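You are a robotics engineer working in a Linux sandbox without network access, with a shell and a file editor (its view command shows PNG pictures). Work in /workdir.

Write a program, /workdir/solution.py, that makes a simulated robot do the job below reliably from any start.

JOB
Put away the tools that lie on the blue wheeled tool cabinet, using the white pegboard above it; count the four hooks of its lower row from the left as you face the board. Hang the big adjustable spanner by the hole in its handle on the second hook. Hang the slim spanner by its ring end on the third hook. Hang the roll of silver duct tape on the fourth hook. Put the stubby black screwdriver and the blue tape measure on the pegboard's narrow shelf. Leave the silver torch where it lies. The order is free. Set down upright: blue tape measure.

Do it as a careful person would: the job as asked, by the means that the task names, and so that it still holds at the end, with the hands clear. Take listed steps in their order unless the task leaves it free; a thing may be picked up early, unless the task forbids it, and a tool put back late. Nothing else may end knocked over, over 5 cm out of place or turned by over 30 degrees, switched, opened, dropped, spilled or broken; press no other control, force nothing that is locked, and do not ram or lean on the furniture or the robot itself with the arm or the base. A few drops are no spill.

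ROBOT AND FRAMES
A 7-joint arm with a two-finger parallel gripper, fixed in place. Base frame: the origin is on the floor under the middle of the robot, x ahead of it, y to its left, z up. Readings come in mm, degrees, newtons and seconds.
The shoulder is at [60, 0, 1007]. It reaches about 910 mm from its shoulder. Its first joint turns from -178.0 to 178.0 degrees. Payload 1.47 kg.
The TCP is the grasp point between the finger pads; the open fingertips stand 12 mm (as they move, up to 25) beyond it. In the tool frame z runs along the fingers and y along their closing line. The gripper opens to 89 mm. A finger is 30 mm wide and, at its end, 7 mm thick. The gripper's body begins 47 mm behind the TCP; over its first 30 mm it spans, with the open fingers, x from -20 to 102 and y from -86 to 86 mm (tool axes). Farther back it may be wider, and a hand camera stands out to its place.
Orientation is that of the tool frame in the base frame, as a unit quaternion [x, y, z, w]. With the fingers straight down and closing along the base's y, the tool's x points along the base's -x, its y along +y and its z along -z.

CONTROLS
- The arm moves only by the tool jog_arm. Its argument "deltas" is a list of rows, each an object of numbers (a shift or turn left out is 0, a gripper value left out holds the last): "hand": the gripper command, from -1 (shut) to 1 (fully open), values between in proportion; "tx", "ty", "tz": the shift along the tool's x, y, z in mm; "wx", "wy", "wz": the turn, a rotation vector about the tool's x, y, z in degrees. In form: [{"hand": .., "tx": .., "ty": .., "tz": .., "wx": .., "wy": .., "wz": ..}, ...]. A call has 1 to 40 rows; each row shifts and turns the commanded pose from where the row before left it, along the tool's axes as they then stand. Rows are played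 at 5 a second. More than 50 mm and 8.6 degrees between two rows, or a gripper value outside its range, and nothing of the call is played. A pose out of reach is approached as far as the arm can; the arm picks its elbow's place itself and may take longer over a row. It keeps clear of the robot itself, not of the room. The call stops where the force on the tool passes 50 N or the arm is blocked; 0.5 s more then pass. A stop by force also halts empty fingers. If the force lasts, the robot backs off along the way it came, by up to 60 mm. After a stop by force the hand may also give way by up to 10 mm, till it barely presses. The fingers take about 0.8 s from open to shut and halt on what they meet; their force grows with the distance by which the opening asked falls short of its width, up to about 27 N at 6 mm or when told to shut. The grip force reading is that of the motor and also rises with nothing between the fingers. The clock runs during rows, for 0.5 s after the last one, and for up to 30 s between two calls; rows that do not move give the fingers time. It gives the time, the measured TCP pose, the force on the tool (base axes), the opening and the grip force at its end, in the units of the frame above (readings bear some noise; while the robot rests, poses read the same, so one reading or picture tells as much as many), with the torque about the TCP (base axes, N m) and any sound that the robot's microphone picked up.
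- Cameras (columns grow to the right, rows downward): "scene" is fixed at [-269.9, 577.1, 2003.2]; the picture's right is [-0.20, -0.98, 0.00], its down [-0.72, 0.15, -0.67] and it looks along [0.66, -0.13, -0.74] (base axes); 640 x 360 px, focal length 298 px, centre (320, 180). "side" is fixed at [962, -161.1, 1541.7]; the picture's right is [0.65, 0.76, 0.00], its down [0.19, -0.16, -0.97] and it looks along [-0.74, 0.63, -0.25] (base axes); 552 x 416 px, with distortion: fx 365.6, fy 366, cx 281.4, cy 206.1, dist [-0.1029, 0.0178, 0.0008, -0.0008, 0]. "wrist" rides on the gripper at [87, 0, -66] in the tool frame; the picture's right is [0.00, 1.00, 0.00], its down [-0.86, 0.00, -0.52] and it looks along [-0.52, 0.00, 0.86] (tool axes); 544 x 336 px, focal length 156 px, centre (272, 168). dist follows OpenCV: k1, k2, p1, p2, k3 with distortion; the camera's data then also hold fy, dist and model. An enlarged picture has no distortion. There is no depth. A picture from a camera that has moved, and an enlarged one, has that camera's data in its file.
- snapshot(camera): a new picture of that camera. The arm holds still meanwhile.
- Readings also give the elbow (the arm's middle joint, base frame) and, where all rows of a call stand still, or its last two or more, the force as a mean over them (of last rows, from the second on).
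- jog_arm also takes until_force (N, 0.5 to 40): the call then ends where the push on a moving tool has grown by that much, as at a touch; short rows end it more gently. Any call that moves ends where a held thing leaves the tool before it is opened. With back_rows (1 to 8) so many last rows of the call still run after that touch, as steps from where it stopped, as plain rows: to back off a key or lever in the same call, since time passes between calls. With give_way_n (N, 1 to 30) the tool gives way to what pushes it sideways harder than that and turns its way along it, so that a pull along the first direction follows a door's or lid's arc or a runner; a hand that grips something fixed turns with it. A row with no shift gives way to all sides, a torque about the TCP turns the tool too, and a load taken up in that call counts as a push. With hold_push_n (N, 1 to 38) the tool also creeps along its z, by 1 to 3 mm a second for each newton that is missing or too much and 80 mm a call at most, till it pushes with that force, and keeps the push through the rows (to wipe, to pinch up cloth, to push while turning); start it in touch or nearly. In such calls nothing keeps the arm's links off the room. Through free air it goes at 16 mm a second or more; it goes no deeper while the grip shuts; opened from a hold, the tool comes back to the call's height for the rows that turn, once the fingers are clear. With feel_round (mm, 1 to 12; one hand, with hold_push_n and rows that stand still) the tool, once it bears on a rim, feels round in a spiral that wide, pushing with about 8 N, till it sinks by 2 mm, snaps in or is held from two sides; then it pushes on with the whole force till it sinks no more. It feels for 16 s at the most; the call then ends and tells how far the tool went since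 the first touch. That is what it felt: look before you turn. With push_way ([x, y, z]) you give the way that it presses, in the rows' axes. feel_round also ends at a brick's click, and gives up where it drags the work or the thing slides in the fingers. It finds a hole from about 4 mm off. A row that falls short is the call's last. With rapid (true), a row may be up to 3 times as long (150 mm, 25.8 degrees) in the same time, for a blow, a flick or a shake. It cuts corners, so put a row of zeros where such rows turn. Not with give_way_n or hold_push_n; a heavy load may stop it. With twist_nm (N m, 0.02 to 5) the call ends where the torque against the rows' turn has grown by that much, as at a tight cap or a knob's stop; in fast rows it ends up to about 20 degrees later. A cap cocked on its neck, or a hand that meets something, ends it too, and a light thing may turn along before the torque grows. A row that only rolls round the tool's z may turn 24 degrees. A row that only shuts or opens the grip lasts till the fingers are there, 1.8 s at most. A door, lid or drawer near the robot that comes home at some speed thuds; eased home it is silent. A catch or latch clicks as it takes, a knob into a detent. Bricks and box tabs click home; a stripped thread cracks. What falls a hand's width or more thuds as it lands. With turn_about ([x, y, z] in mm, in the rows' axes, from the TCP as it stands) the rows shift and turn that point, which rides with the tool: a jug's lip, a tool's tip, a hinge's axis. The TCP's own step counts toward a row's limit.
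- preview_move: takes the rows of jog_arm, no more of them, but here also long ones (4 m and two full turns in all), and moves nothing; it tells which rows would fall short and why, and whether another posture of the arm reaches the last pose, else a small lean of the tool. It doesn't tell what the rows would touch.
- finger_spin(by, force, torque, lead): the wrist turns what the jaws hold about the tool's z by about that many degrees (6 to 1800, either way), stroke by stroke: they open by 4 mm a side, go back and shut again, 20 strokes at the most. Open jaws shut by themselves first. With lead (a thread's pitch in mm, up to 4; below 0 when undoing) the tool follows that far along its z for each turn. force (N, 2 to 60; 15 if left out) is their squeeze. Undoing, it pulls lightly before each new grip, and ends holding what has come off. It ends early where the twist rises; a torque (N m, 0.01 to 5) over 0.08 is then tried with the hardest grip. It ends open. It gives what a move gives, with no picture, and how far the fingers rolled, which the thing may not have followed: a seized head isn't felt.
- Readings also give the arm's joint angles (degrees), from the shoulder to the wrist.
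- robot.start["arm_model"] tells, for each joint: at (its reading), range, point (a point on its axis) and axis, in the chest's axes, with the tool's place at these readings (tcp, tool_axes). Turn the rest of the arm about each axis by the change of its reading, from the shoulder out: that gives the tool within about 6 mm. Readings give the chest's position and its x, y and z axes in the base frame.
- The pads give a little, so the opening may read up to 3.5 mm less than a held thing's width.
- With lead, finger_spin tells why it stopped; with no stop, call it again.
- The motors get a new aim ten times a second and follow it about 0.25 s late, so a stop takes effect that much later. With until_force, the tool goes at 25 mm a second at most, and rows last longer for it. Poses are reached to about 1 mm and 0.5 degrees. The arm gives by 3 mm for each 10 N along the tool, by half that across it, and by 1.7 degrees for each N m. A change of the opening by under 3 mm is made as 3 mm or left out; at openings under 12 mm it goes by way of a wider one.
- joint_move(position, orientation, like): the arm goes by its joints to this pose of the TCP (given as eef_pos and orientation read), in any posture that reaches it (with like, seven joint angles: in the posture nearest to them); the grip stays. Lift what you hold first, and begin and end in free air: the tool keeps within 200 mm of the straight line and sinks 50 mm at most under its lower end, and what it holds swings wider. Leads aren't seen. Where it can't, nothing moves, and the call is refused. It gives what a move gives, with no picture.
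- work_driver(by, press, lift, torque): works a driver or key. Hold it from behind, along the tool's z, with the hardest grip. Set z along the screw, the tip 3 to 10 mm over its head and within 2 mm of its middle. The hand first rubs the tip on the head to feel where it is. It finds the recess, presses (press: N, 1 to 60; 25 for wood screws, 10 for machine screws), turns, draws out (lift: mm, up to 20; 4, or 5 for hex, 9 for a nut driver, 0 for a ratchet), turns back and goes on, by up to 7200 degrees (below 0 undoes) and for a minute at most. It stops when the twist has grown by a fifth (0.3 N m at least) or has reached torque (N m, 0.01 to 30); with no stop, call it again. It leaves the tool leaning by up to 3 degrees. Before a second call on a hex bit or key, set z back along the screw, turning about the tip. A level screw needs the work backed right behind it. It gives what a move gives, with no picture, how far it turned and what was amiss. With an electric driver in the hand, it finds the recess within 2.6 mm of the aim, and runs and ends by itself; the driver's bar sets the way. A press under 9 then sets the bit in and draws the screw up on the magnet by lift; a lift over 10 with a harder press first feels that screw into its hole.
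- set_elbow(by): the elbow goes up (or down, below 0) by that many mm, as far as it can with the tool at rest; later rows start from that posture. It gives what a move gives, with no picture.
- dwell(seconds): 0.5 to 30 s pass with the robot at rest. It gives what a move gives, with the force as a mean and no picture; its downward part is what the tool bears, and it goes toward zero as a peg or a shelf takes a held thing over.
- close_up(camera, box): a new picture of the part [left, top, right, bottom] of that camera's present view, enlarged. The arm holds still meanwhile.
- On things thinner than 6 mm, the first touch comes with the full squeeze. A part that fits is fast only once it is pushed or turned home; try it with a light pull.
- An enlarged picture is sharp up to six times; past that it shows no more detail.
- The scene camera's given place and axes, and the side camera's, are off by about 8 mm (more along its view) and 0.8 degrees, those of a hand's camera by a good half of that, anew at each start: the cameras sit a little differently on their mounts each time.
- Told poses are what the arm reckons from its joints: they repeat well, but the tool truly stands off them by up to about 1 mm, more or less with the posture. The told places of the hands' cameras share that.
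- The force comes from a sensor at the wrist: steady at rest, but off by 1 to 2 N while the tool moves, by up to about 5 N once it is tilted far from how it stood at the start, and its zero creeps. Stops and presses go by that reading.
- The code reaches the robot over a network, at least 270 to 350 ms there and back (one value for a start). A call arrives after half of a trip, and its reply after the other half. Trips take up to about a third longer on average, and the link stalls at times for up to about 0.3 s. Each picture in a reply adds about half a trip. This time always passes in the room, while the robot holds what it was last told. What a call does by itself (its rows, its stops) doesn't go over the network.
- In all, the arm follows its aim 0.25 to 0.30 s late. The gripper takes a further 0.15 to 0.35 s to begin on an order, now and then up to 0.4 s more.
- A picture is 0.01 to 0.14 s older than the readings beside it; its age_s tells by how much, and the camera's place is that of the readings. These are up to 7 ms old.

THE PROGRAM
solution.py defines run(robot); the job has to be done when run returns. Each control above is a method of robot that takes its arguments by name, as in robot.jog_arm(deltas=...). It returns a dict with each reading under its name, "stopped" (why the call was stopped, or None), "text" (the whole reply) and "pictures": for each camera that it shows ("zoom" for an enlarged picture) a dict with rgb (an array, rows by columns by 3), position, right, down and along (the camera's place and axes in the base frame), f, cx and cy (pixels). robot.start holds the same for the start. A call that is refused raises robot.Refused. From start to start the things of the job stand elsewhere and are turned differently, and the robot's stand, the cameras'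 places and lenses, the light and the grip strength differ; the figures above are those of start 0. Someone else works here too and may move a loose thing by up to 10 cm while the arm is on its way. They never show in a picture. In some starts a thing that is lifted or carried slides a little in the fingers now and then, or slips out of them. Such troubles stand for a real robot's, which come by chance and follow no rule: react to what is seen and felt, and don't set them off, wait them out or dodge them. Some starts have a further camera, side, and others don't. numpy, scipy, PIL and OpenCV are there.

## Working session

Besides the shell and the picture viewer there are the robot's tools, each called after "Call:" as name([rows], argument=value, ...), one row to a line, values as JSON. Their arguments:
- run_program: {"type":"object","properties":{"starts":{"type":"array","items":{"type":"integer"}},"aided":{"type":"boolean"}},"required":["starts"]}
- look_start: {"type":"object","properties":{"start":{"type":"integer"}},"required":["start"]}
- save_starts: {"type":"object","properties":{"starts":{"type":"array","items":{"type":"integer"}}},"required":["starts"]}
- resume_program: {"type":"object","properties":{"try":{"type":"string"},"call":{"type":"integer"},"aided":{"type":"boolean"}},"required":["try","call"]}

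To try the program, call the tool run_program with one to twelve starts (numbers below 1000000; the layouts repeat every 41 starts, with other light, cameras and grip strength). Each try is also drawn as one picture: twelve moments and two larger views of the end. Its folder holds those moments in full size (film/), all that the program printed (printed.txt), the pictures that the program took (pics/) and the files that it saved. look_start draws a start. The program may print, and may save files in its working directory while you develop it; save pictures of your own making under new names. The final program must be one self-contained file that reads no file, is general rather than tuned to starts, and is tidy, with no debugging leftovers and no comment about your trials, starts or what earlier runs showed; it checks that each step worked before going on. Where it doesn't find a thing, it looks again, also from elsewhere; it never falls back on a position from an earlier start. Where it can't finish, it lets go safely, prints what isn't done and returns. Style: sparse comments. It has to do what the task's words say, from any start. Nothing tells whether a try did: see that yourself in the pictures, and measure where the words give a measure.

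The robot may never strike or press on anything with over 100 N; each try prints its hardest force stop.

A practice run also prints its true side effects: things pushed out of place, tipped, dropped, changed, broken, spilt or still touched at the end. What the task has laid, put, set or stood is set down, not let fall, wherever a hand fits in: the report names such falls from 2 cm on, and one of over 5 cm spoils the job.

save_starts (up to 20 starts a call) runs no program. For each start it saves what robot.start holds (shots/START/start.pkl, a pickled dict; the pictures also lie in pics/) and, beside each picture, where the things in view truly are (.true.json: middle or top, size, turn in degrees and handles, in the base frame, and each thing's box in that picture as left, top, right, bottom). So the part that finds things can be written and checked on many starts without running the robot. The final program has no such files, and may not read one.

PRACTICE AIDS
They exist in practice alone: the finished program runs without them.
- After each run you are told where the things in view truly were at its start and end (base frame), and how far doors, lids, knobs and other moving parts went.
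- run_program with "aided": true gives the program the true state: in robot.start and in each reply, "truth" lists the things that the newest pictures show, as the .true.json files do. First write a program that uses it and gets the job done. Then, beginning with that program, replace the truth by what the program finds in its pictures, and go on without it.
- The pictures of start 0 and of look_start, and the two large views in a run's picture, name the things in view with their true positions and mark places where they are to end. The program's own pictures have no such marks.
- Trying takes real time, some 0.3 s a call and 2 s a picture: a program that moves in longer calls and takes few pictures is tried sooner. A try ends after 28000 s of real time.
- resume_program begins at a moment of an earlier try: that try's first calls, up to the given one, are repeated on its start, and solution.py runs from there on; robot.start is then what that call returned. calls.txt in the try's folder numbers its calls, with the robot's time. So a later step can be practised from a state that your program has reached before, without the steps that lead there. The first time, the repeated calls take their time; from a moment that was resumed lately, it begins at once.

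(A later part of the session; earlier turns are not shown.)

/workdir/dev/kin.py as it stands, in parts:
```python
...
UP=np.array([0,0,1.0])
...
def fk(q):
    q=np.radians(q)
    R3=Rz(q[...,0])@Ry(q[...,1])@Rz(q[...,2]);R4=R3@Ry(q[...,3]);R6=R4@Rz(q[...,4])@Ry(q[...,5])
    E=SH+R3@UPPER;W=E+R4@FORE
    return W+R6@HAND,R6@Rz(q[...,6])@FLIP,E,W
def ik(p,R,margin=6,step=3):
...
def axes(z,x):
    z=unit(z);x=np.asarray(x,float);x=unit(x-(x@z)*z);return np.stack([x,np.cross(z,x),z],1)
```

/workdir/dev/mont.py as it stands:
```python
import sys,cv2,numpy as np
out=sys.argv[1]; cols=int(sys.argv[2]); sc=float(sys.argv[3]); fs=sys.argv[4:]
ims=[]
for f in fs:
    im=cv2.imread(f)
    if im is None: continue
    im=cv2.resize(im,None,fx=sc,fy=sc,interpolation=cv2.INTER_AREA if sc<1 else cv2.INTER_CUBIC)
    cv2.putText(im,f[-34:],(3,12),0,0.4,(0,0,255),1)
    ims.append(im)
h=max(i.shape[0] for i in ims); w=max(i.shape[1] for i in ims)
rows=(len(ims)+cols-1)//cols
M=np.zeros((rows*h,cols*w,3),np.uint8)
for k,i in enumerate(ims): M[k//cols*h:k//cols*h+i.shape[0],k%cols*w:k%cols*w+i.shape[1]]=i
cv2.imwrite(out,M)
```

Call:
run_program(starts=[0], aided=true)

```text
start 0: the program ran to its end; ended at 21 s after 20 calls; force stops 0; side effects: none; picture: runs/005_start0/film.png
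truly, at the start (base frame, mm): stubby screwdriver middle [371.0, 304.0, 976.0], turned -66.0 degrees; pegboard shelf top [443.0, 655.0, 1228.0], turned -45.0 degrees; tape measure middle [446.0, 604.0, 993.0], turned -128.0 degrees; adjustable spanner middle [313.0, 465.0, 968.0], turned -135.0 degrees; bottom second pegboard hook top [362.0, 735.0, 1423.0], turned -45.0 degrees; spanner middle [227.0, 557.0, 964.0], turned 91.0 degrees; bottom third pegboard hook top [523.0, 574.0, 1423.0], turned -45.0 degrees; duct tape middle [73.0, 610.0, 984.0], turned 47.0 degrees; bottom right pegboard hook top [698.0, 389.0, 1423.0], turned -45.0 degrees
truly, at the end (base frame, mm): stubby screwdriver middle [371.0, 304.0, 976.0], turned -66.0 degrees; pegboard shelf top [443.0, 655.0, 1228.0], turned -45.0 degrees; tape measure middle [446.0, 604.0, 993.0], turned -128.0 degrees; adjustable spanner middle [313.0, 465.0, 968.0], turned -135.0 degrees; bottom second pegboard hook top [362.0, 735.0, 1423.0], turned -45.0 degrees; spanner middle [227.0, 557.0, 964.0], turned 91.0 degrees; bottom third pegboard hook top [523.0, 574.0, 1423.0], turned -45.0 degrees; duct tape middle [73.0, 610.0, 984.0], turned 47.0 degrees; bottom right pegboard hook top [698.0, 389.0, 1423.0], turned -45.0 degrees; wire brush middle [595.0, 538.0, 1497.0], turned 45.0 degrees; torch middle [574.0, 444.0, 982.0], turned 45.0 degrees; masking tape middle [470.0, 664.0, 1589.0], turned 124.0 degrees
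truly, parts that move: top tool cabinet drawer slides from 0 (shut) to 375 (open) mm: 0 at the start, 0 to 0 on the way, 0 at the end; second tool cabinet drawer slides from 0 (shut) to 375 (open) mm: 0 at the start, 0 to 0 on the way, 0 at the end
x': 272.0, 'cy': 414.4, 'age_s': 0.112, 'rgb': (336, 544, 3)} 2.80 times; it has an f, cx and cy of its own
[107.  21. -32.  72. 101. -58. -90.] time: 16.5
eef_pos: [365.4, 492.8, 1340.3]
orientation: [0.697, 0.113, 0.698, -0.115]
contact_force: [0.5, 0.0, 0.0]
wrist_torque: [0.01, 0.02, 0.03]
width: 88.8
finger_force: 0.0
joint angles: [102.7, 20.2, -25.6, 72.3, 98.0, -59.8, -89.0]
elbow: [50.0, 147.2, 1266.0]
chest position: [0.0, 0.1, 1007.2]
chest axes: [[1.0, 0.0, 0.0], [0.0, 1.0, 0.0], [0.0, 0.0, 1.0]] []
h3 ['wrist'] {'position': array([ 302.2,  470.5, 1427.1]), 'right': array([ 0.3205, -0.9472, -0.0035]), 'down': array([-0.4897, -0.1625, -0.8566]), 'along': array([ 0.8109,  0.2763, -0.5159]), 'f': 155.8, 'cx': 272.0, 'cy': 168.0, 'age_s': 0.1, 'rgb': (336, 544, 3)} taken
h3z ['zoom'] {'position': array([ 302.1,  470.5, 1427.1]), 'right': array([ 0.3205, -0.9472, -0.0033]), 'down': array([-0.4895, -0.1627, -0.8567]), 'along': array([ 0.811 ,  0.2763, -0.5158]), 'f': 436.3, 'cx': 272.0, 'cy': 414.4, 'age_s': 0.122, 'rgb': (336, 544, 3)} 2.80 times; it has an f, cx and cy of its own
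[ 87.  -4. -29. 104.  77. -41. -75.] time: 19.2
eef_pos: [527.8, 330.0, 1339.7]
orientation: [0.698, 0.112, 0.698, -0.112]
contact_force: [0.8, 0.3, -0.4]
wrist_torque: [0.04, -0.03, 0.01]
width: 88.8
finger_force: 0.0
joint angles: [91.2, -4.3, -32.5, 103.6, 76.1, -41.8, -74.8]
elbow: [87.9, 22.1, 1302.9]
chest position: [0.0, -0.0, 1007.2]
chest axes: [[1.0, -0.0002, 0.0], [0.0002, 1.0, 0.0], [0.0, 0.0, 1.0]] []
h4 ['wrist'] {'position': array([ 464.7,  308.1, 1427. ]), 'right': array([ 3.175e-01, -9.482e-01, -7.000e-04]), 'down': array([-0.4898, -0.1634, -0.8564]), 'along': array([ 0.8119,  0.2722, -0.5164]), 'f': 155.8, 'cx': 272.0, 'cy': 168.0, 'age_s': 0.105, 'rgb': (336, 544, 3)} taken
h4z ['zoom'] {'position': array([ 464.6,  308.3, 1426.8]), 'right': array([ 3.177e-01, -9.481e-01, -3.000e-04]), 'down': array([-0.4899, -0.1639, -0.8562]), 'along': array([ 0.8118,  0.2722, -0.5166]), 'f': 436.3, 'cx': 272.0, 'cy': 414.4, 'age_s': 0.12, 'rgb': (336, 544, 3)} 2.80 times; it has an f, cx and cy of its own
side_g3 ['side'] {'position': array([ 962. , -161.1, 1541.7]), 'right': array([0.6456, 0.7637, 0.    ]), 'down': array([ 0.1903, -0.1609, -0.9684]), 'along': array([-0.7396,  0.6252, -0.2492]), 'f': 365.6, 'cx': 281.4, 'cy': 206.1, 'fy': 366.0, 'dist': array([-0.1029,  0.0178,  0.0008, -0.0008,  0.    ]), 'model': 'radial', 'age_s': 0.113, 'rgb': (416, 552, 3)} taken
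```

```bash
cd /workdir; ls runs/005_start0 runs/005_start0/pics | head -70 | tr '\n' ' '; cat runs/005_start0/calls.txt | cut -c1-100; python3 dev/mont.py view/m.png 3 1.2 $(ls runs/005_start0/pics/*.png | tail -n +4)
```

```text
runs/005_start0: board.pkl boardz.pkl calls.txt film film.png h2.pkl h2z.pkl h3.pkl h3z.pkl h4.pkl h4z.pkl pics printed.txt sc_grip.pkl side_board.pkl side_g.pkl side_g2.pkl side_g3.pkl solution.py top.pkl topz.pkl  runs/005_start0/pics: 000_scene.json 000_scene.png 000_side.json 000_side.png 000_wrist.json 000_wrist.png 001_zoom.json 001_zoom.png 002_zoom.json 002_zoom.png 004_wrist.json 004_wrist.png 005_zoom.json 005_zoom.png 006_side.json 006_side.png 009_wrist.json 009_wrist.png 010_zoom.json 010_zoom.png 011_side.json 011_side.png 013_wrist.json 013_wrist.png 014_zoom.json 014_zoom.png 017_wrist.json 017_wrist.png 018_zoom.json 018_zoom.png 020_wrist.json 020_wrist.png 021_zoom.json 021_zoom.png 022_side.json 022_side.png 1 0.3 s close_up
2 0.8 s close_up
3 3.6 s joint_move
4 3.9 s snapshot
5 4.4 s close_up
6 4.9 s snapshot
7 9.5 s joint_move
8 9.8 s snapshot
9 10.3 s close_up
10 10.8 s snapshot
11 13.2 s joint_move
12 13.5 s snapshot
13 14.0 s close_up
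14 16.5 s joint_move
15 16.8 s snapshot
16 17.3 s close_up
17 19.2 s joint_move
18 19.6 s snapshot
19 20.1 s close_up
20 20.6 s snapshot
```

View /workdir/view/m.png

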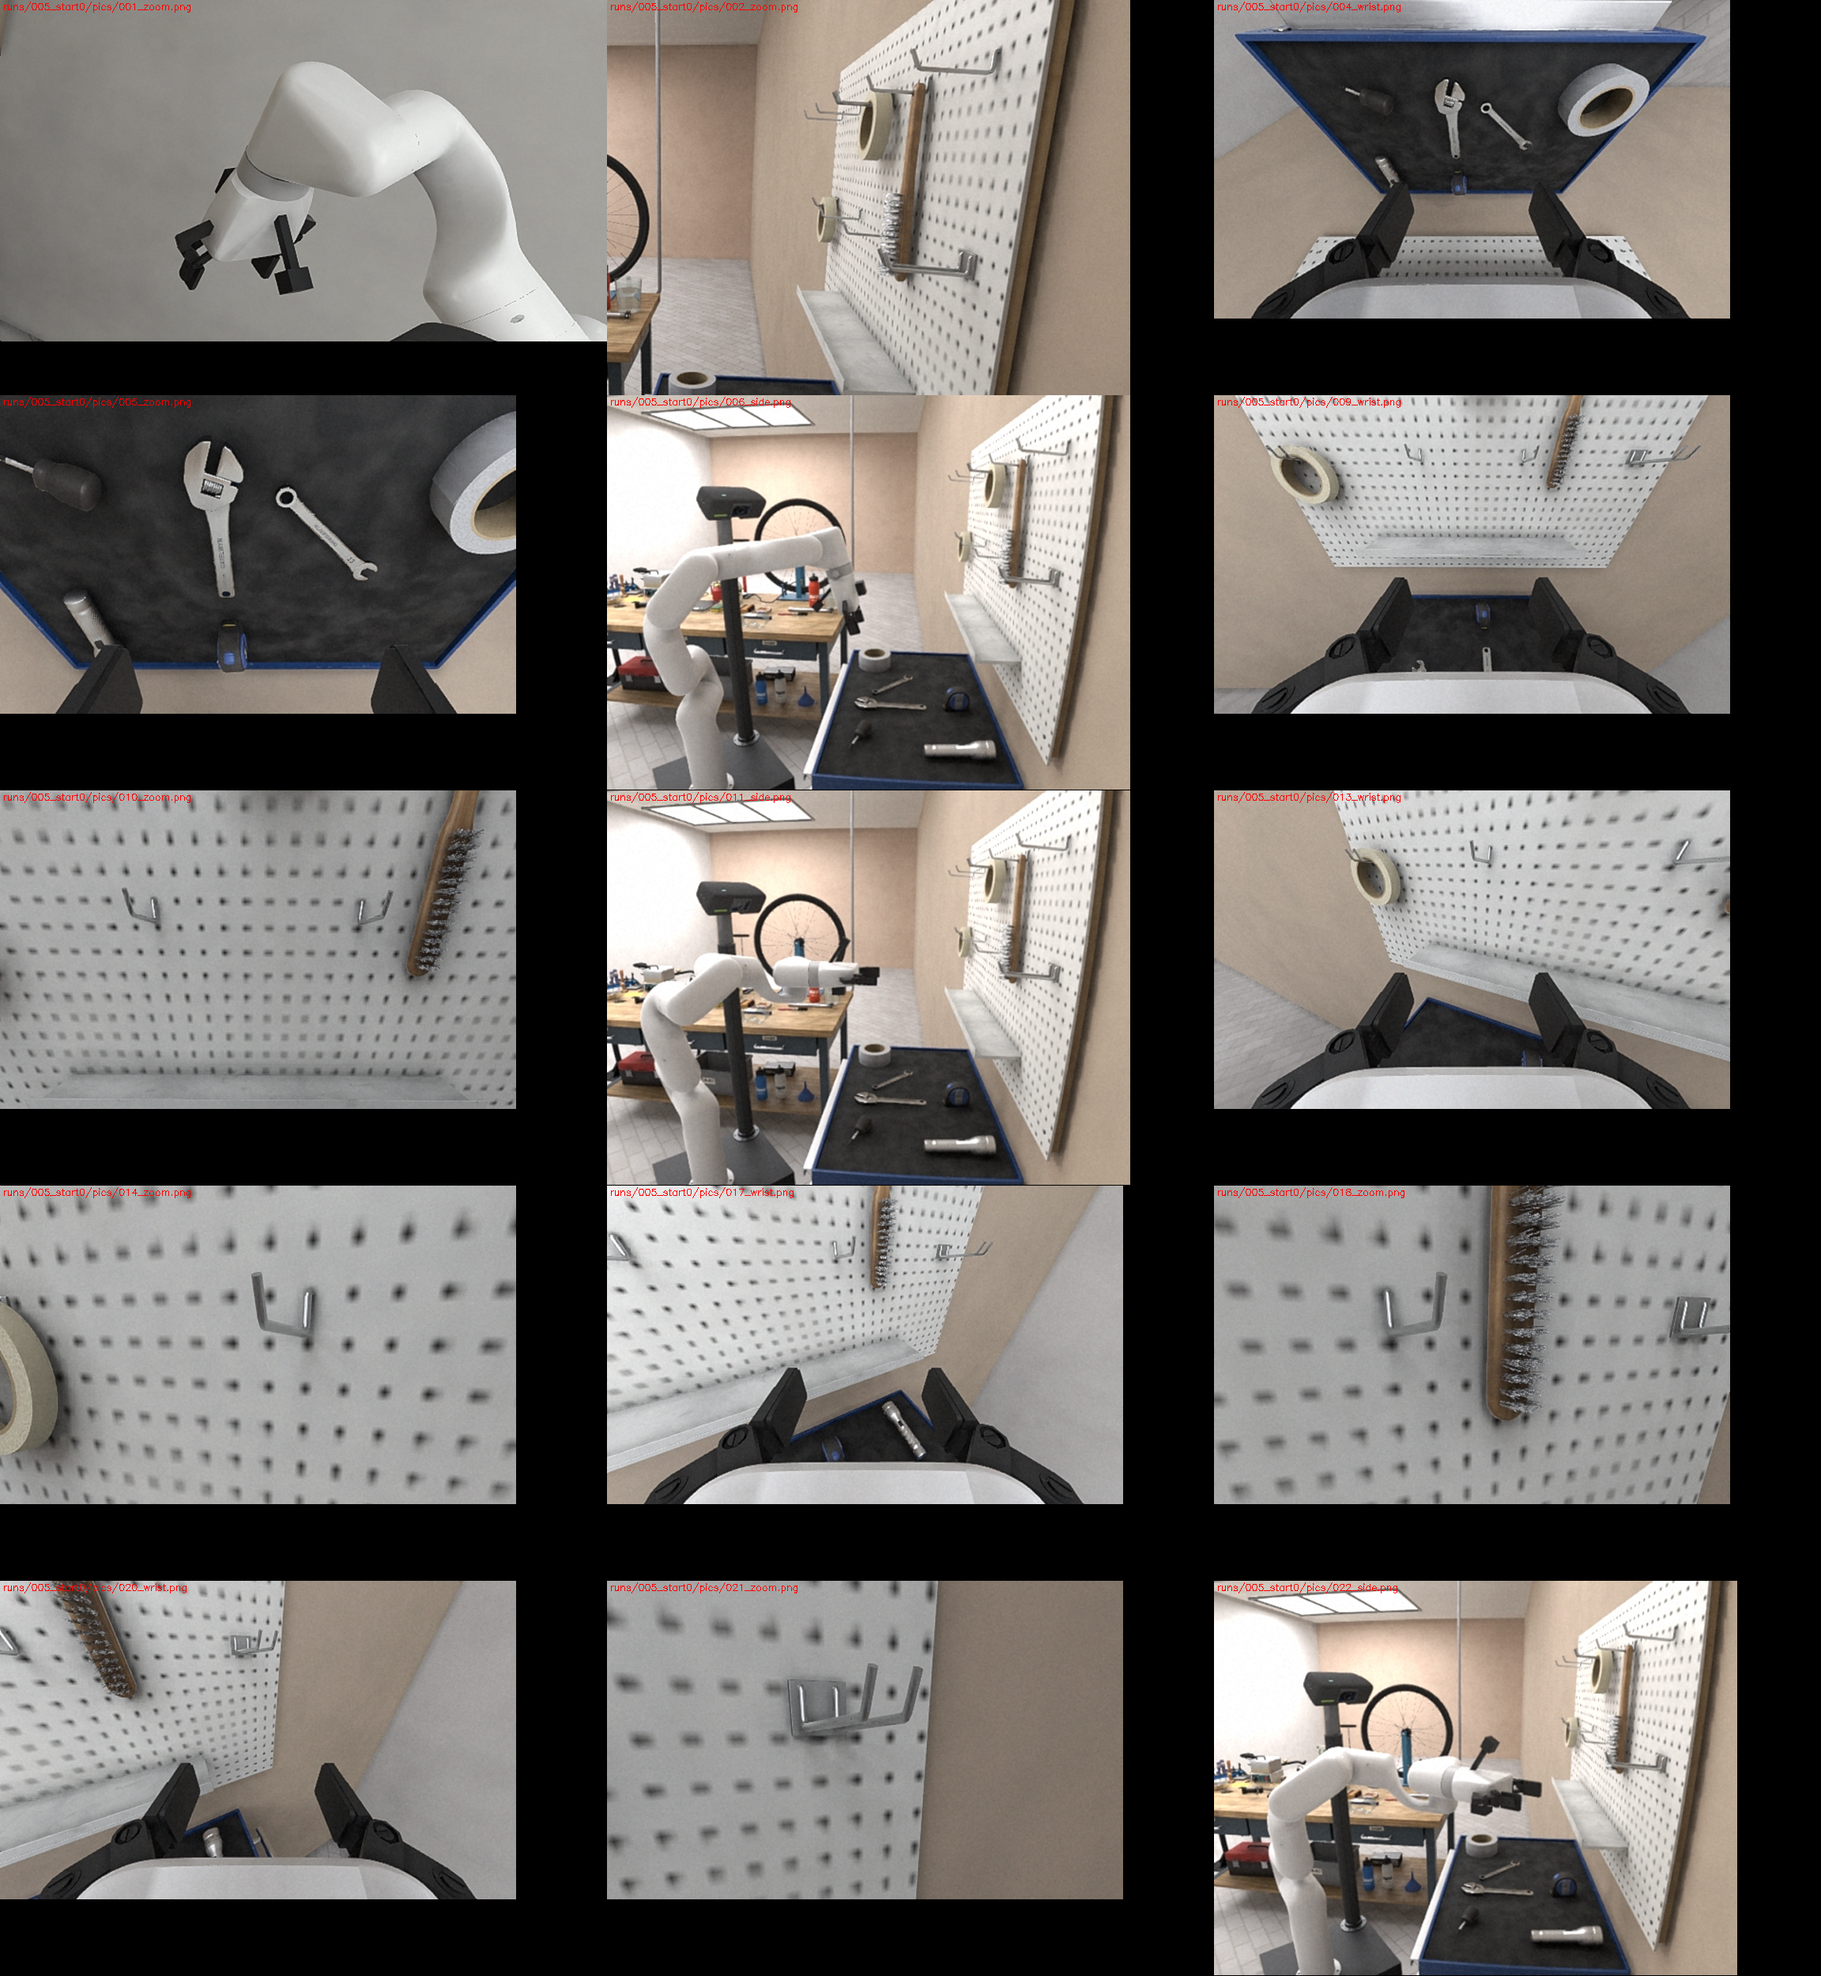

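```bash
cd /workdir; cat > dev/exlib.py <<'E'
CAM=np.array([87,0,-66.]);CAMR=np.array([[0,1,0],[-0.8556,0,-0.5176],[-0.5176,0,0.8556]]).T
class X:
    def __init__(s,robot):
        s.robot=robot;st=robot.start;s.r=st;s.th={t['name']:t for t in st['truth'] if 'size' in t}
        sh=s.th['pegboard shelf']; a=np.radians(sh['yaw']); o=np.array(sh['top']);o[2]=0
        u=np.array([np.cos(a),np.sin(a),0]); n=np.array([-u[1],u[0],0])
        if n@o<0:u=-u;n=-n
        s.B=np.stack([u,n,UP],1);s.o=o
    def loc(s,name): return s.B.T@(np.array(s.th[name]['centre'])-s.o)
    def go(s,p,R):
        P=s.o+s.B@np.array(p,float);R=s.B@R
        Q=ik(P,R);q0=np.array(s.r['joint angles'])
        if not len(Q): print('no ik',p);return False
        E=fk(Q)[2]
        q=Q[(np.abs(Q-q0).sum(1)*0.5-E[:,2]).argmin()]
        try: r=s.robot.joint_move(position=P.tolist(),orientation=Ro.from_matrix(R).as_quat().tolist(),like=q.tolist())
        except s.robot.Refused as e: print('refused',e);return False
        if r['stopped']:print(r['stopped'])
        s.r=r;return True
    def look(s,c,t,up):
        C=axes(np.array(t,float)-c,np.cross(np.array(t,float)-c,up));R=C@CAMR.T
        return s.go(np.array(c)-R@CAM,R)
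    def pic(s,name,cam='wrist',box=None,at=None,zoom=4):
        if at is not None:
            R=Ro.from_quat(s.r['orientation']).as_matrix();v=CAMR.T@(R.T@(s.o+s.B@np.array(at,float)-s.r['eef_pos'])-CAM)
            x,y=272+155.8*v[0]/v[2],168+155.8*v[1]/v[2];w,h=272/zoom,168/zoom
            x=np.clip(x,w,544-w);y=np.clip(y,h,336-h);box=[x-w,y-h,x+w,y+h]
        r=s.robot.snapshot(camera=cam) if box is None else s.robot.close_up(camera=cam,box=[int(round(b)) for b in box])
        p=list(r['pictures'].values())[0]
        pickle.dump(dict(p=p,r={k:v for k,v in s.r.items() if k!='pictures'},o=s.o,B=s.B),open(name+'.pkl','wb'))
        cv2.imwrite(name+'.png',p['rgb'][...,::-1])
E
cat > dev/ex2.py <<'E'
def run(robot):
    x=X(robot);D=np.array
    x.go([0,-330,1250],axes([0,0.3,-1],[0,-1,0]))
    for k,nm,z in (('adj','adjustable spanner',2.5),('sp','spanner',2.5),('scr','stubby screwdriver',5),('duct','duct tape',3)):
        p=x.loc(nm)
        x.look(p+[0,0,230],p,[0,1,0]) or x.look(p+[0,0,230],p,[0,-1,0]);x.pic(k,at=p,zoom=z)
        if k=='adj': x.pic('hole',at=p+[0,90,0],zoom=6)
    p=x.loc('tape measure')
    x.look(p+[0,-200,160],p,UP);x.pic('tm0',at=p,zoom=6)
    x.look(p+[170,-100,120],p,UP);x.pic('tm1',at=p,zoom=6)
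    x.look(p+[-170,-100,120],p,UP);x.pic('tm2',at=p,zoom=6)
    x.go([0,-280,1330],axes([0,1,0],[0,0,1]))
    h=D([114,-10,1430])
    x.go([60,-150,1345],axes([0,1,0],[0,0,1]));x.pic('h3a',at=h,zoom=4);x.pic('h2a',at=[-114,-10,1430],zoom=4);x.pic('w3a')
    x.go([0,-110,1345],axes([0.6,1,0],[0,0,1]));x.pic('h3b',at=h,zoom=4);x.pic('w3b')
    x.go([114,-110,1345],axes([0,1,0],[0,0,1]));x.pic('h3c',at=h,zoom=4);x.pic('w3c')
    x.go([220,-140,1345],axes([0.7,1,0],[0,0,1]));x.pic('h4b',at=[368,-10,1430],zoom=4)
    x.go([368,-140,1345],axes([0,1,0],[0,0,1]));x.pic('h4c',at=[368,-10,1430],zoom=4)
    x.go([368,-140,1200],axes([-0.3,1,0],[0,0,1]));x.pic('shelf',at=[266,0,1230],zoom=3);x.pic('wshelf')
    x.pic('sidez','side',box=[240,150,440,300])
E
cat dev/kin.py dev/exlib.py dev/ex2.py > solution.py
```

```text
(no output)
```

Call:
run_program(starts=[0], aided=true)

```text
start 0: the program ran to its end; ended at 56 s after 35 calls; force stops 0; side effects: none; picture: runs/006_start0/film.png
truly, at the start (base frame, mm): stubby screwdriver middle [371.0, 304.0, 976.0], turned -66.0 degrees; pegboard shelf top [443.0, 655.0, 1228.0], turned -45.0 degrees; tape measure middle [446.0, 604.0, 993.0], turned -128.0 degrees; adjustable spanner middle [313.0, 465.0, 968.0], turned -135.0 degrees; bottom second pegboard hook top [362.0, 735.0, 1423.0], turned -45.0 degrees; spanner middle [227.0, 557.0, 964.0], turned 91.0 degrees; bottom third pegboard hook top [523.0, 574.0, 1423.0], turned -45.0 degrees; duct tape middle [73.0, 610.0, 984.0], turned 47.0 degrees; bottom right pegboard hook top [698.0, 389.0, 1423.0], turned -45.0 degrees
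truly, at the end (base frame, mm): stubby screwdriver middle [371.0, 304.0, 976.0], turned -66.0 degrees; pegboard shelf top [443.0, 655.0, 1228.0], turned -45.0 degrees; tape measure middle [446.0, 618.0, 993.0], turned -139.0 degrees; adjustable spanner middle [303.0, 471.0, 968.0], turned -134.0 degrees; bottom second pegboard hook top [362.0, 735.0, 1423.0], turned -45.0 degrees; spanner middle [227.0, 557.0, 964.0], turned 91.0 degrees; bottom third pegboard hook top [523.0, 574.0, 1423.0], turned -45.0 degrees; duct tape middle [66.0, 608.0, 984.0], turned 49.0 degrees; bottom right pegboard hook top [698.0, 389.0, 1423.0], turned -45.0 degrees; torch middle [582.0, 446.0, 982.0], turned 49.0 degrees; wire brush middle [595.0, 538.0, 1497.0], turned 45.0 degrees
truly, parts that move: top tool cabinet drawer slides from 0 (shut) to 375 (open) mm: 0 at the start, 0 to 0 on the way, 0 at the end; second tool cabinet drawer slides from 0 (shut) to 375 (open) mm: 0 at the start, 0 to 0 on the way, 0 at the end; third tool cabinet drawer slides from 0 (shut) to 375 (open) mm: 0 at the start, 0 to 0 on the way, 0 at the end
```

```bash
cd /workdir; R=runs/006_start0; cat $R/printed.txt; python3 dev/mont.py view/m.png 3 1.1 $R/{adj,hole,sp,scr,duct,tm0,tm1,tm2,h3a,h3b,h3c,h4b,h4c,shelf,sidez}.png
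```

```text
(no output)
```

View /workdir/view/m.png

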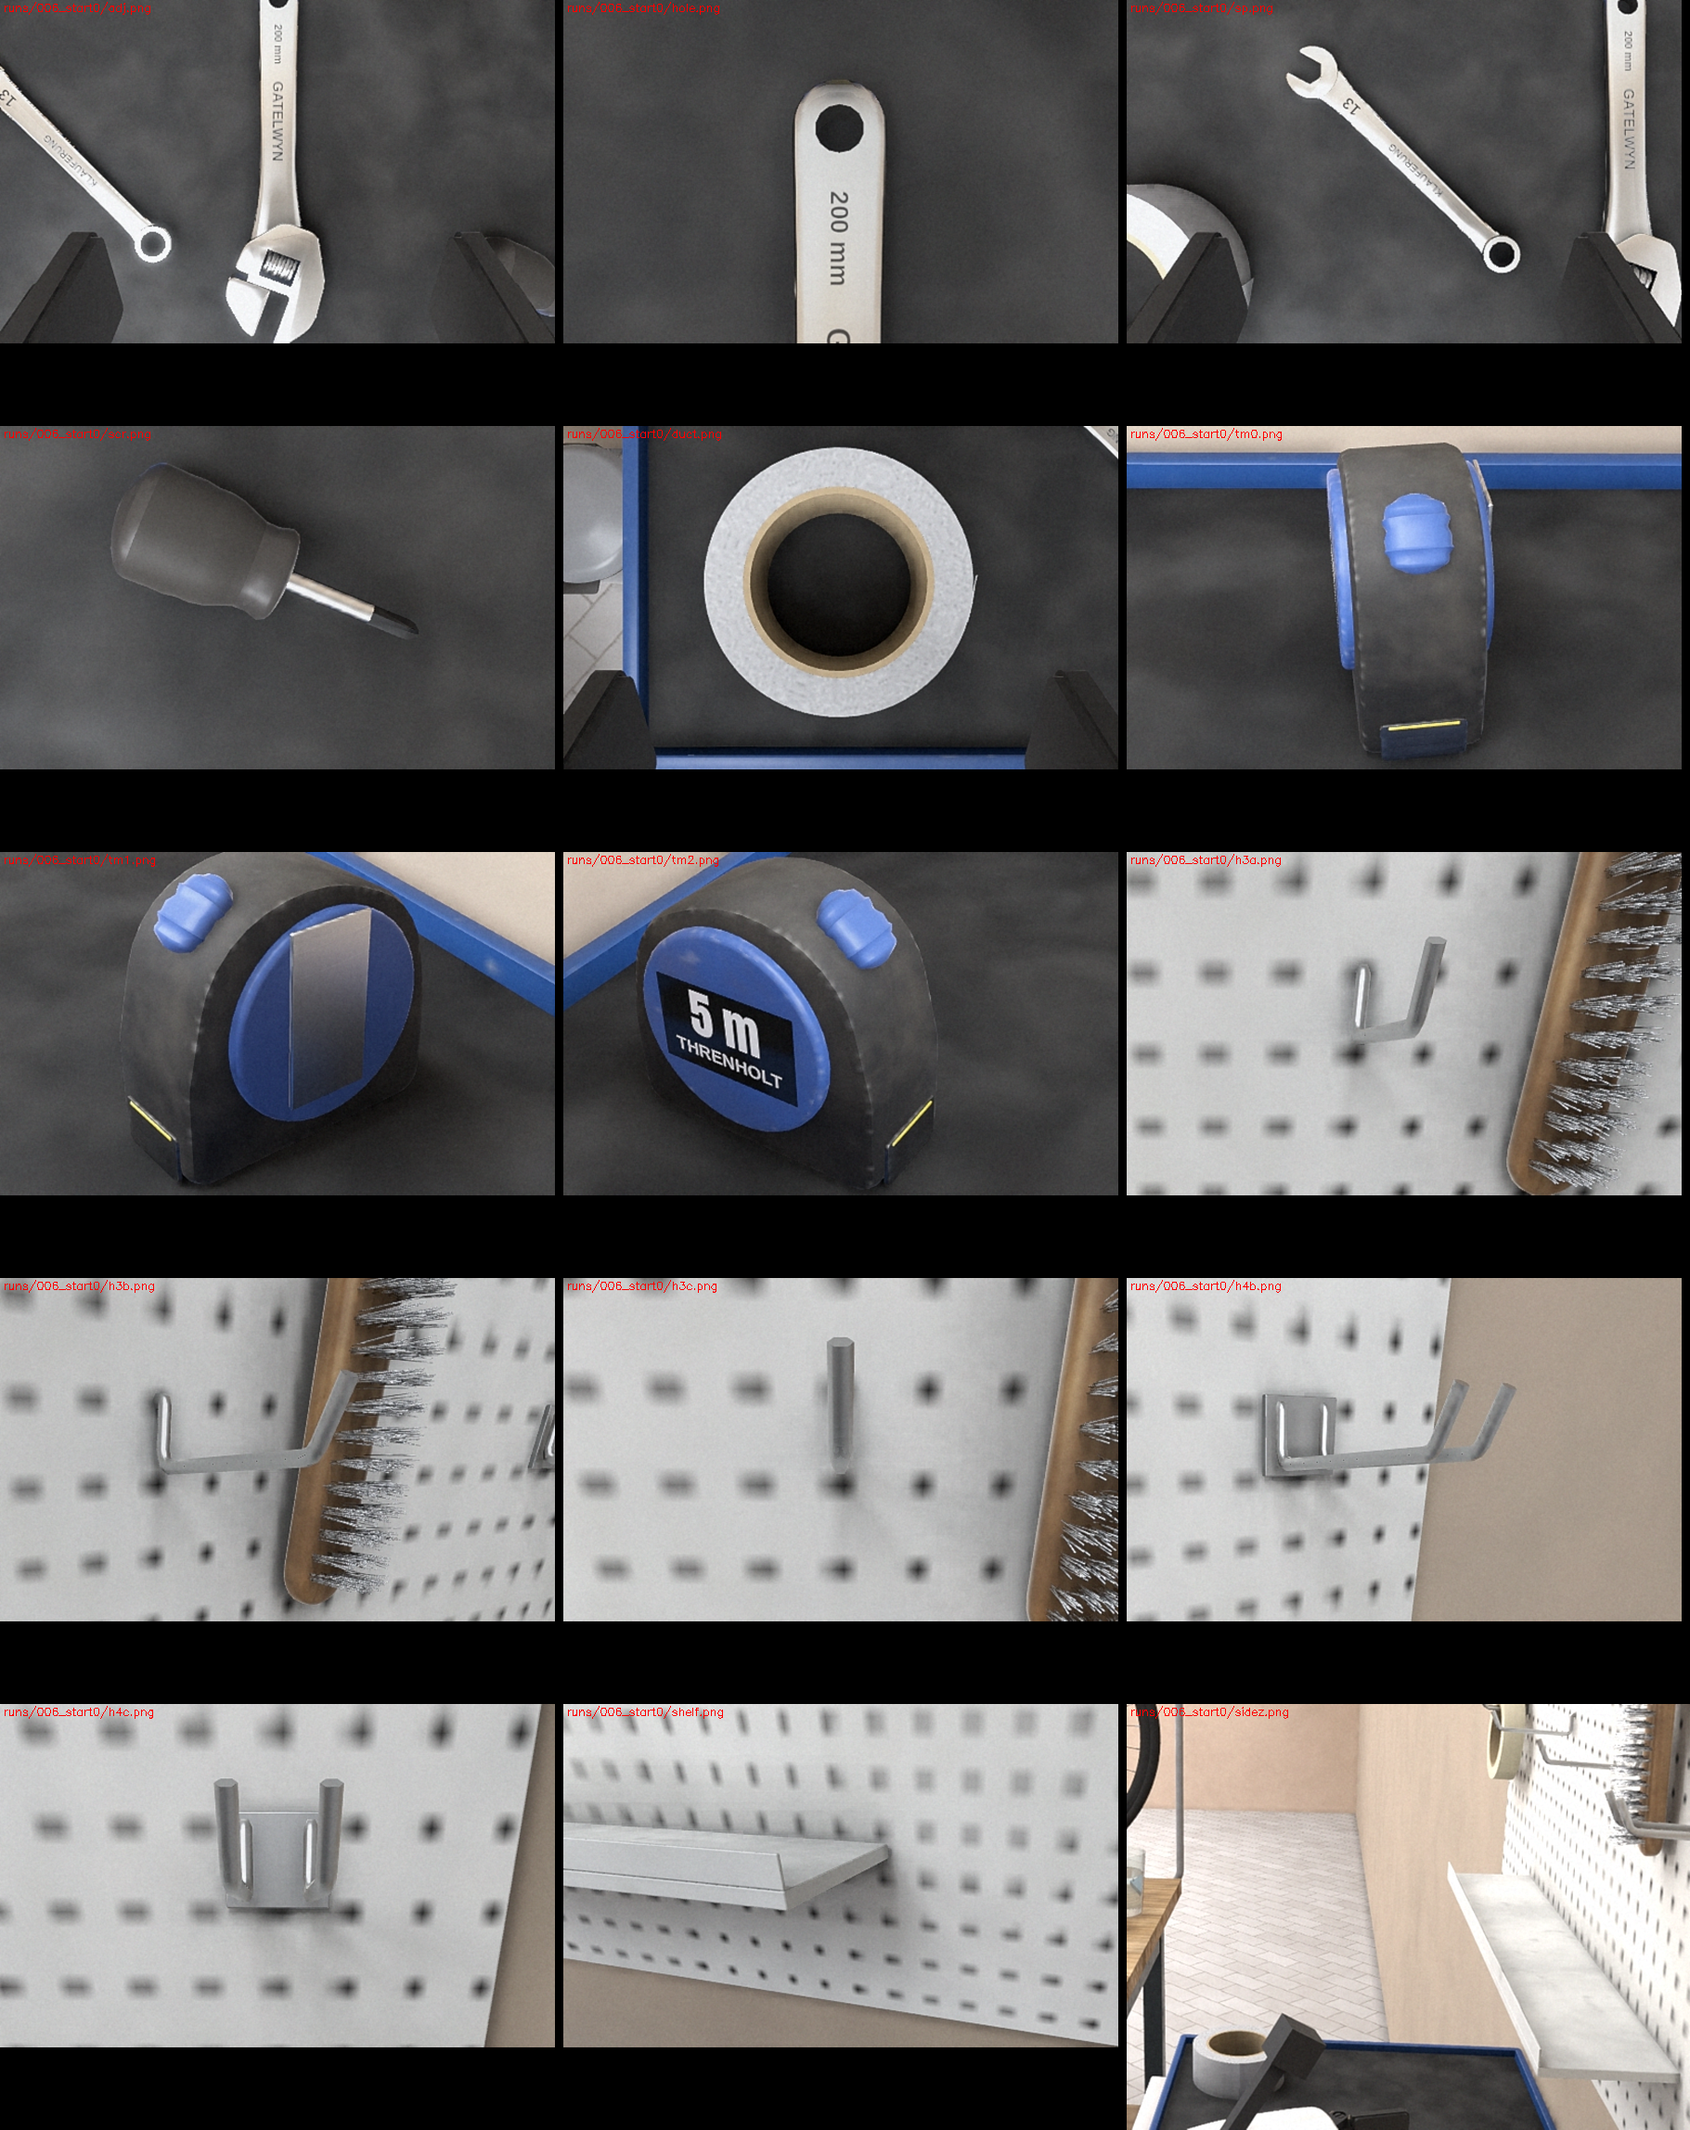

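View /workdir/runs/006_start0/film.png

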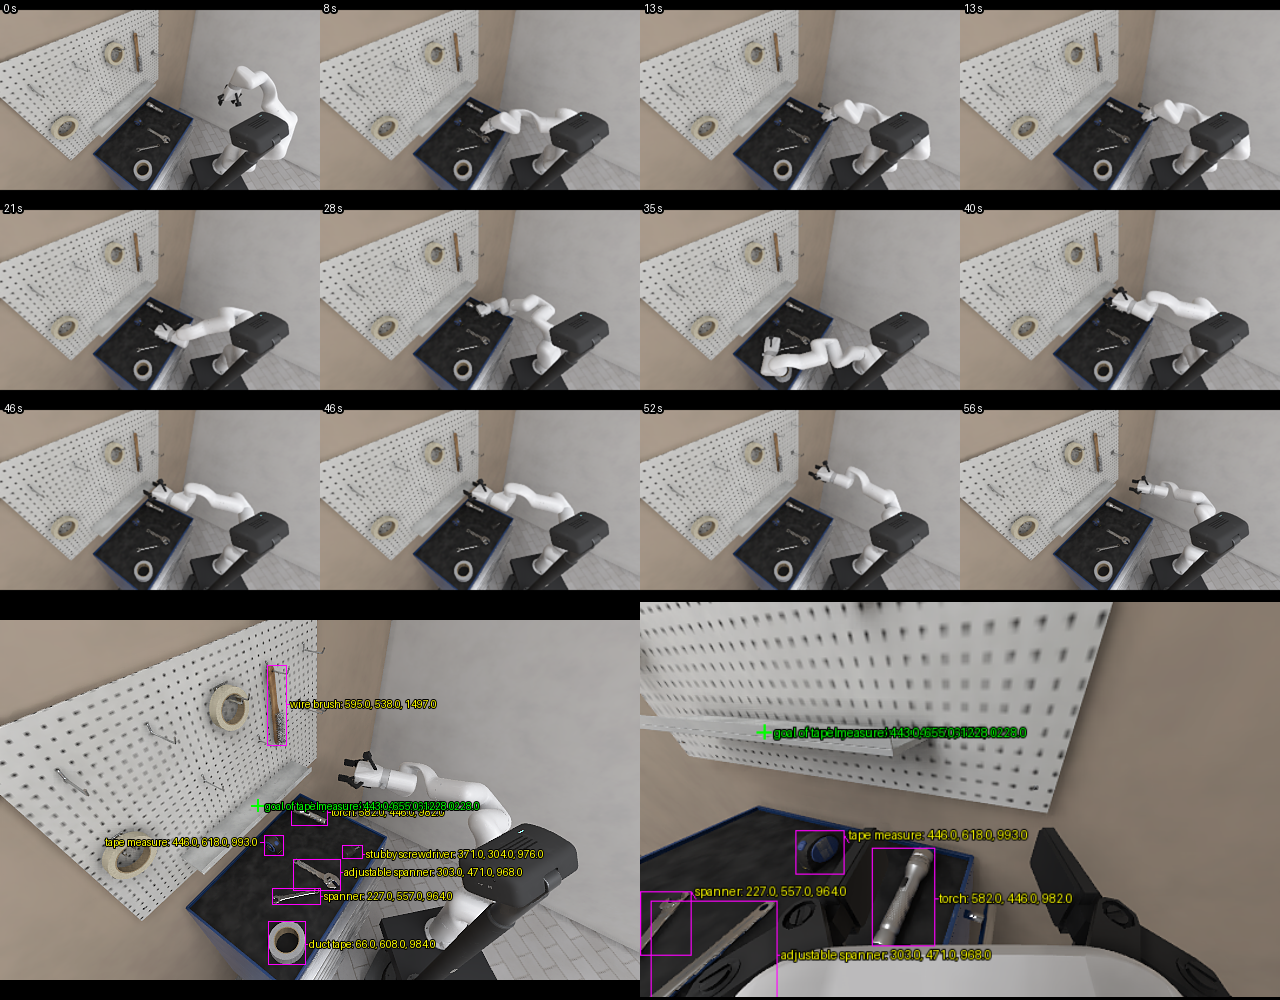

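```bash
cd /workdir; cat > dev/cal0.py <<'E'
import sys;sys.path.insert(0,'dev')
from kin import *
from scipy.optimize import least_squares
from scipy import ndimage as ni
np.set_printoptions(precision=3,suppress=True,linewidth=150)
for s in (0,1,2,3,7,20):
    d=pickle.load(open(f'shots/{s}/start.pkl','rb'));p=d['pictures']['wrist'];m=d['arm_model']
    R=np.array(m['tool_axes']).T
    print(R.T@(p['position']-d['eef_pos']),R.T@p['along'],R.T@p['right'])
def load(f):
    d=pickle.load(open(f,'rb'));p=d['p'];B=d['B'];o=d['o']
    C=B.T@np.stack([p['right'],p['down'],p['along']],1);U,_,V=np.linalg.svd(C)
    return dict(c=B.T@(p['position']-o),C=U@V,f=p['f'],cx=p['cx'],cy=p['cy'],rgb=p['rgb'])
def pose(v,x): return v['c']+v['C']@x[:3],v['C']@Ro.from_rotvec(np.radians(x[3:6])).as_matrix()
def proj(v,x,P):
    c,C=pose(v,x);q=(P-c)@C;z=np.maximum(q[...,2],1e-3)
    return np.stack([v['cx']+v['f']*q[...,0]/z,v['cy']+v['f']*q[...,1]/z],-1)
def rect(v,x,o,a,b,w,h,s=1):
    g=np.mgrid[0:h,0:w];P=np.array(o,float)+g[1][...,None]*s*np.array(a)+g[0][...,None]*s*np.array(b)
    m=(proj(v,x,P)-0.5).astype(np.float32);return cv2.remap(v['rgb'],m[...,0],m[...,1],cv2.INTER_CUBIC)
if __name__=='__main__':
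  V=[load(f'runs/005_start0/{n}.pkl') for n in ('board','h2','h3','h4')]+[load(f'runs/006_start0/{n}.pkl') for n in ('w3a','w3b','w3c','wshelf')]
  x=np.zeros(12);x[6]=45;x[9:12]=[12.7,1423-6,25.4]
  def board(x): return np.array([x[9],x[6],x[10]]),Ro.from_rotvec(np.radians([x[7],0,x[8]])).as_matrix()
  for it in range(3):
    obs=[]
    for k,v in enumerate(V):
        o,R=board(x);o0=o+R@[-600,0,300]
        im=rect(v,x,o0,R[:,0],-R[:,2],1200,560).mean(2).astype(np.float32)
        bg=cv2.medianBlur(im.astype(np.uint8),21).astype(np.float32)
        dg=cv2.GaussianBlur((bg-im)/(bg+5),(0,0),2.2)
        ok=ni.minimum_filter(bg,25)>0.6*np.percentile(bg,95)
        pk=np.argwhere((dg==ni.maximum_filter(dg,15))&(dg>0.1)&ok)
        for r,c in pk:
            if min(r,c)<9 or r>550 or c>1190: continue
            w=np.clip(dg[r-8:r+9,c-8:c+9]-0.4*dg[r,c],0,None);cm=np.array(ni.center_of_mass(w))-8+[r,c]
            P=o0+R[:,0]*cm[1]-R[:,2]*cm[0]
            cc=pose(v,x)[0]
            if abs(P[1]-cc[1])/np.linalg.norm(P-cc)<0.55 or P[2]<1270: continue
            obs.append((k,*proj(v,x,P),cm[1]-600,300-cm[0]))
    obs=np.array(obs);idx=np.round(obs[:,3:5]/x[11])
    def res(x):
        o,R=board(x);out=np.zeros((len(obs),2))
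        for k,v in enumerate(V):
            m=obs[:,0]==k;c,C=pose(v,x);d=np.c_[(obs[m,1]-v['cx'])/v['f'],(obs[m,2]-v['cy'])/v['f'],np.ones(m.sum())]@C.T@R;cl=(c-o)@R
            out[m]=(cl-d*(cl[1]/d[:,1])[:,None])[:,[0,2]]-idx[m]*x[11]
        return np.r_[out.ravel(),x[:3]/5,x[3:6]/0.5]
    r=least_squares(res,x,loss='cauchy');x=r.x;print(x,len(obs),np.median(np.abs(r.fun)))
  e=r.fun[:-6].reshape(-1,2)
  for k in range(len(V)): print(k,(obs[:,0]==k).sum(),np.median(e[obs[:,0]==k],0),np.median(np.abs(e[obs[:,0]==k]),0))
  np.save('dev/x0.npy',x)
E
python3 dev/cal0.py
```

```text
[ 87.779  -0.698 -66.027] [-0.517  0.     0.856] [0.001 1.    0.   ]
[ 86.361   0.983 -66.58 ] [-0.516 -0.003  0.857] [-0.002  1.     0.002]
[ 87.207  -0.644 -66.291] [-0.518  0.001  0.855] [ 0.001  1.    -0.001]
[ 86.693  -0.532 -65.909] [-0.518  0.001  0.856] [ 0.     1.    -0.001]
[ 85.987   0.534 -66.217] [-0.517  0.001  0.856] [0.002 1.    0.   ]
[ 87.521  -0.015 -66.105] [-0.516 -0.001  0.857] [-0.     1.     0.001]
[  -0.15    31.641   17.234   -0.158    0.266   -0.007   48.638    0.014   -0.015   12.477 1382.699   25.399] 1529 0.3429210948393937
[  -0.122   31.071   16.875   -0.146    0.262   -0.008   48.61     0.001   -0.012   12.491 1383.434   25.396] 1198 0.37197770606709923
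[  -0.125   30.27    16.391   -0.146    0.264   -0.006   48.613    0.001   -0.015   12.503 1384.371   25.397] 1198 0.3741026520849733
0 255 [0.023 0.067] [0.337 0.355]
1 162 [ 0.096 -0.122] [0.356 0.36 ]
2 169 [ 0.189 -0.089] [0.379 0.345]
3 91 [ 0.179 -0.072] [0.391 0.351]
4 213 [-0.156  0.   ] [0.331 0.422]
5 111 [-0.149  0.055] [0.355 0.412]
6 162 [-0.054  0.223] [0.352 0.408]
7 35 [0.077 0.048] [0.337 0.356]
```

```bash
cd /workdir; sed -i 's|return np.r_\[out.ravel(),x\[:3\]/5,x\[3:6\]/0.5\]|e=out.ravel();return np.r_[e/np.sqrt(np.sqrt(1+e*e)*(1+e*e/9)),x[:3]/2,x[3:6]/0.5]|; s|,loss=.cauchy.||' dev/cal0.py; python3 dev/cal0.py | tail -10 | head -2
cat > dev/meas.py <<'E'
import sys;sys.path.insert(0,'dev')
from cal0 import *
x=np.load('dev/x0.npy')
def grid(im,o1,o2,s,sg=(1,-1)):
    im=np.ascontiguousarray(im);h,w=im.shape[:2]
    for k in range(0,w,int(10/s)):
        cv2.line(im,(k,0),(k,h),(255,0,0),1) if 0 else [cv2.circle(im,(k,j),1,(255,0,0),-1) for j in range(0,h,int(10/s))]
        cv2.putText(im,str(int(o1+sg[0]*k*s)),(k,10),0,.35,(255,255,0),1)
    for j in range(0,h,int(10/s)): cv2.putText(im,str(int(o2+sg[1]*j*s)),(0,j),0,.35,(255,255,0),1)
    return im
L=lambda n:load(f'runs/006_start0/{n}.pkl')
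s=0.2
a=grid(rect(L('h3b'),x,[114.1,60,1470],[0,-1,0],[0,0,-1],700,350,s),60,1470,s,(-1,-1))
b=grid(rect(L('h4b'),x,[368.1-11,60,1470],[0,-1,0],[0,0,-1],700,350,s),60,1470,s,(-1,-1))
c=grid(rect(L('h4c'),x,[300,-65,1470],[1,0,0],[0,0,-1],700,350,s),300,1470,s)
d=grid(rect(L('shelf'),x,[266,-70,1270],[0,1,0],[0,0,-1],700,350,s),-70,1270,s)
e=grid(rect(L('hole'),x,[10,-110,968],[0,-1,0],[1,0,0],700,350,s),-110,10,s,(-1,1))
f=grid(rect(L('h3a'),x,[114.1,60,1470],[0,-1,0],[0,0,-1],700,350,s),60,1470,s,(-1,-1))
cv2.imwrite('view/m.png',np.vstack([np.hstack([a,f]),np.hstack([b,c]),np.hstack([e,d])])[...,::-1])
E
python3 dev/meas.py >/dev/null
```

```text
[  -0.294    1.792   -0.807   -0.152    0.297    0.013   48.669   -0.004   -0.047   12.548 1417.589   25.399] 1387 0.3424602877631711
[  -0.295    1.795   -0.807   -0.151    0.297    0.013   48.669   -0.003   -0.047   12.549 1417.585   25.399] 1390 0.34323965553350594
```

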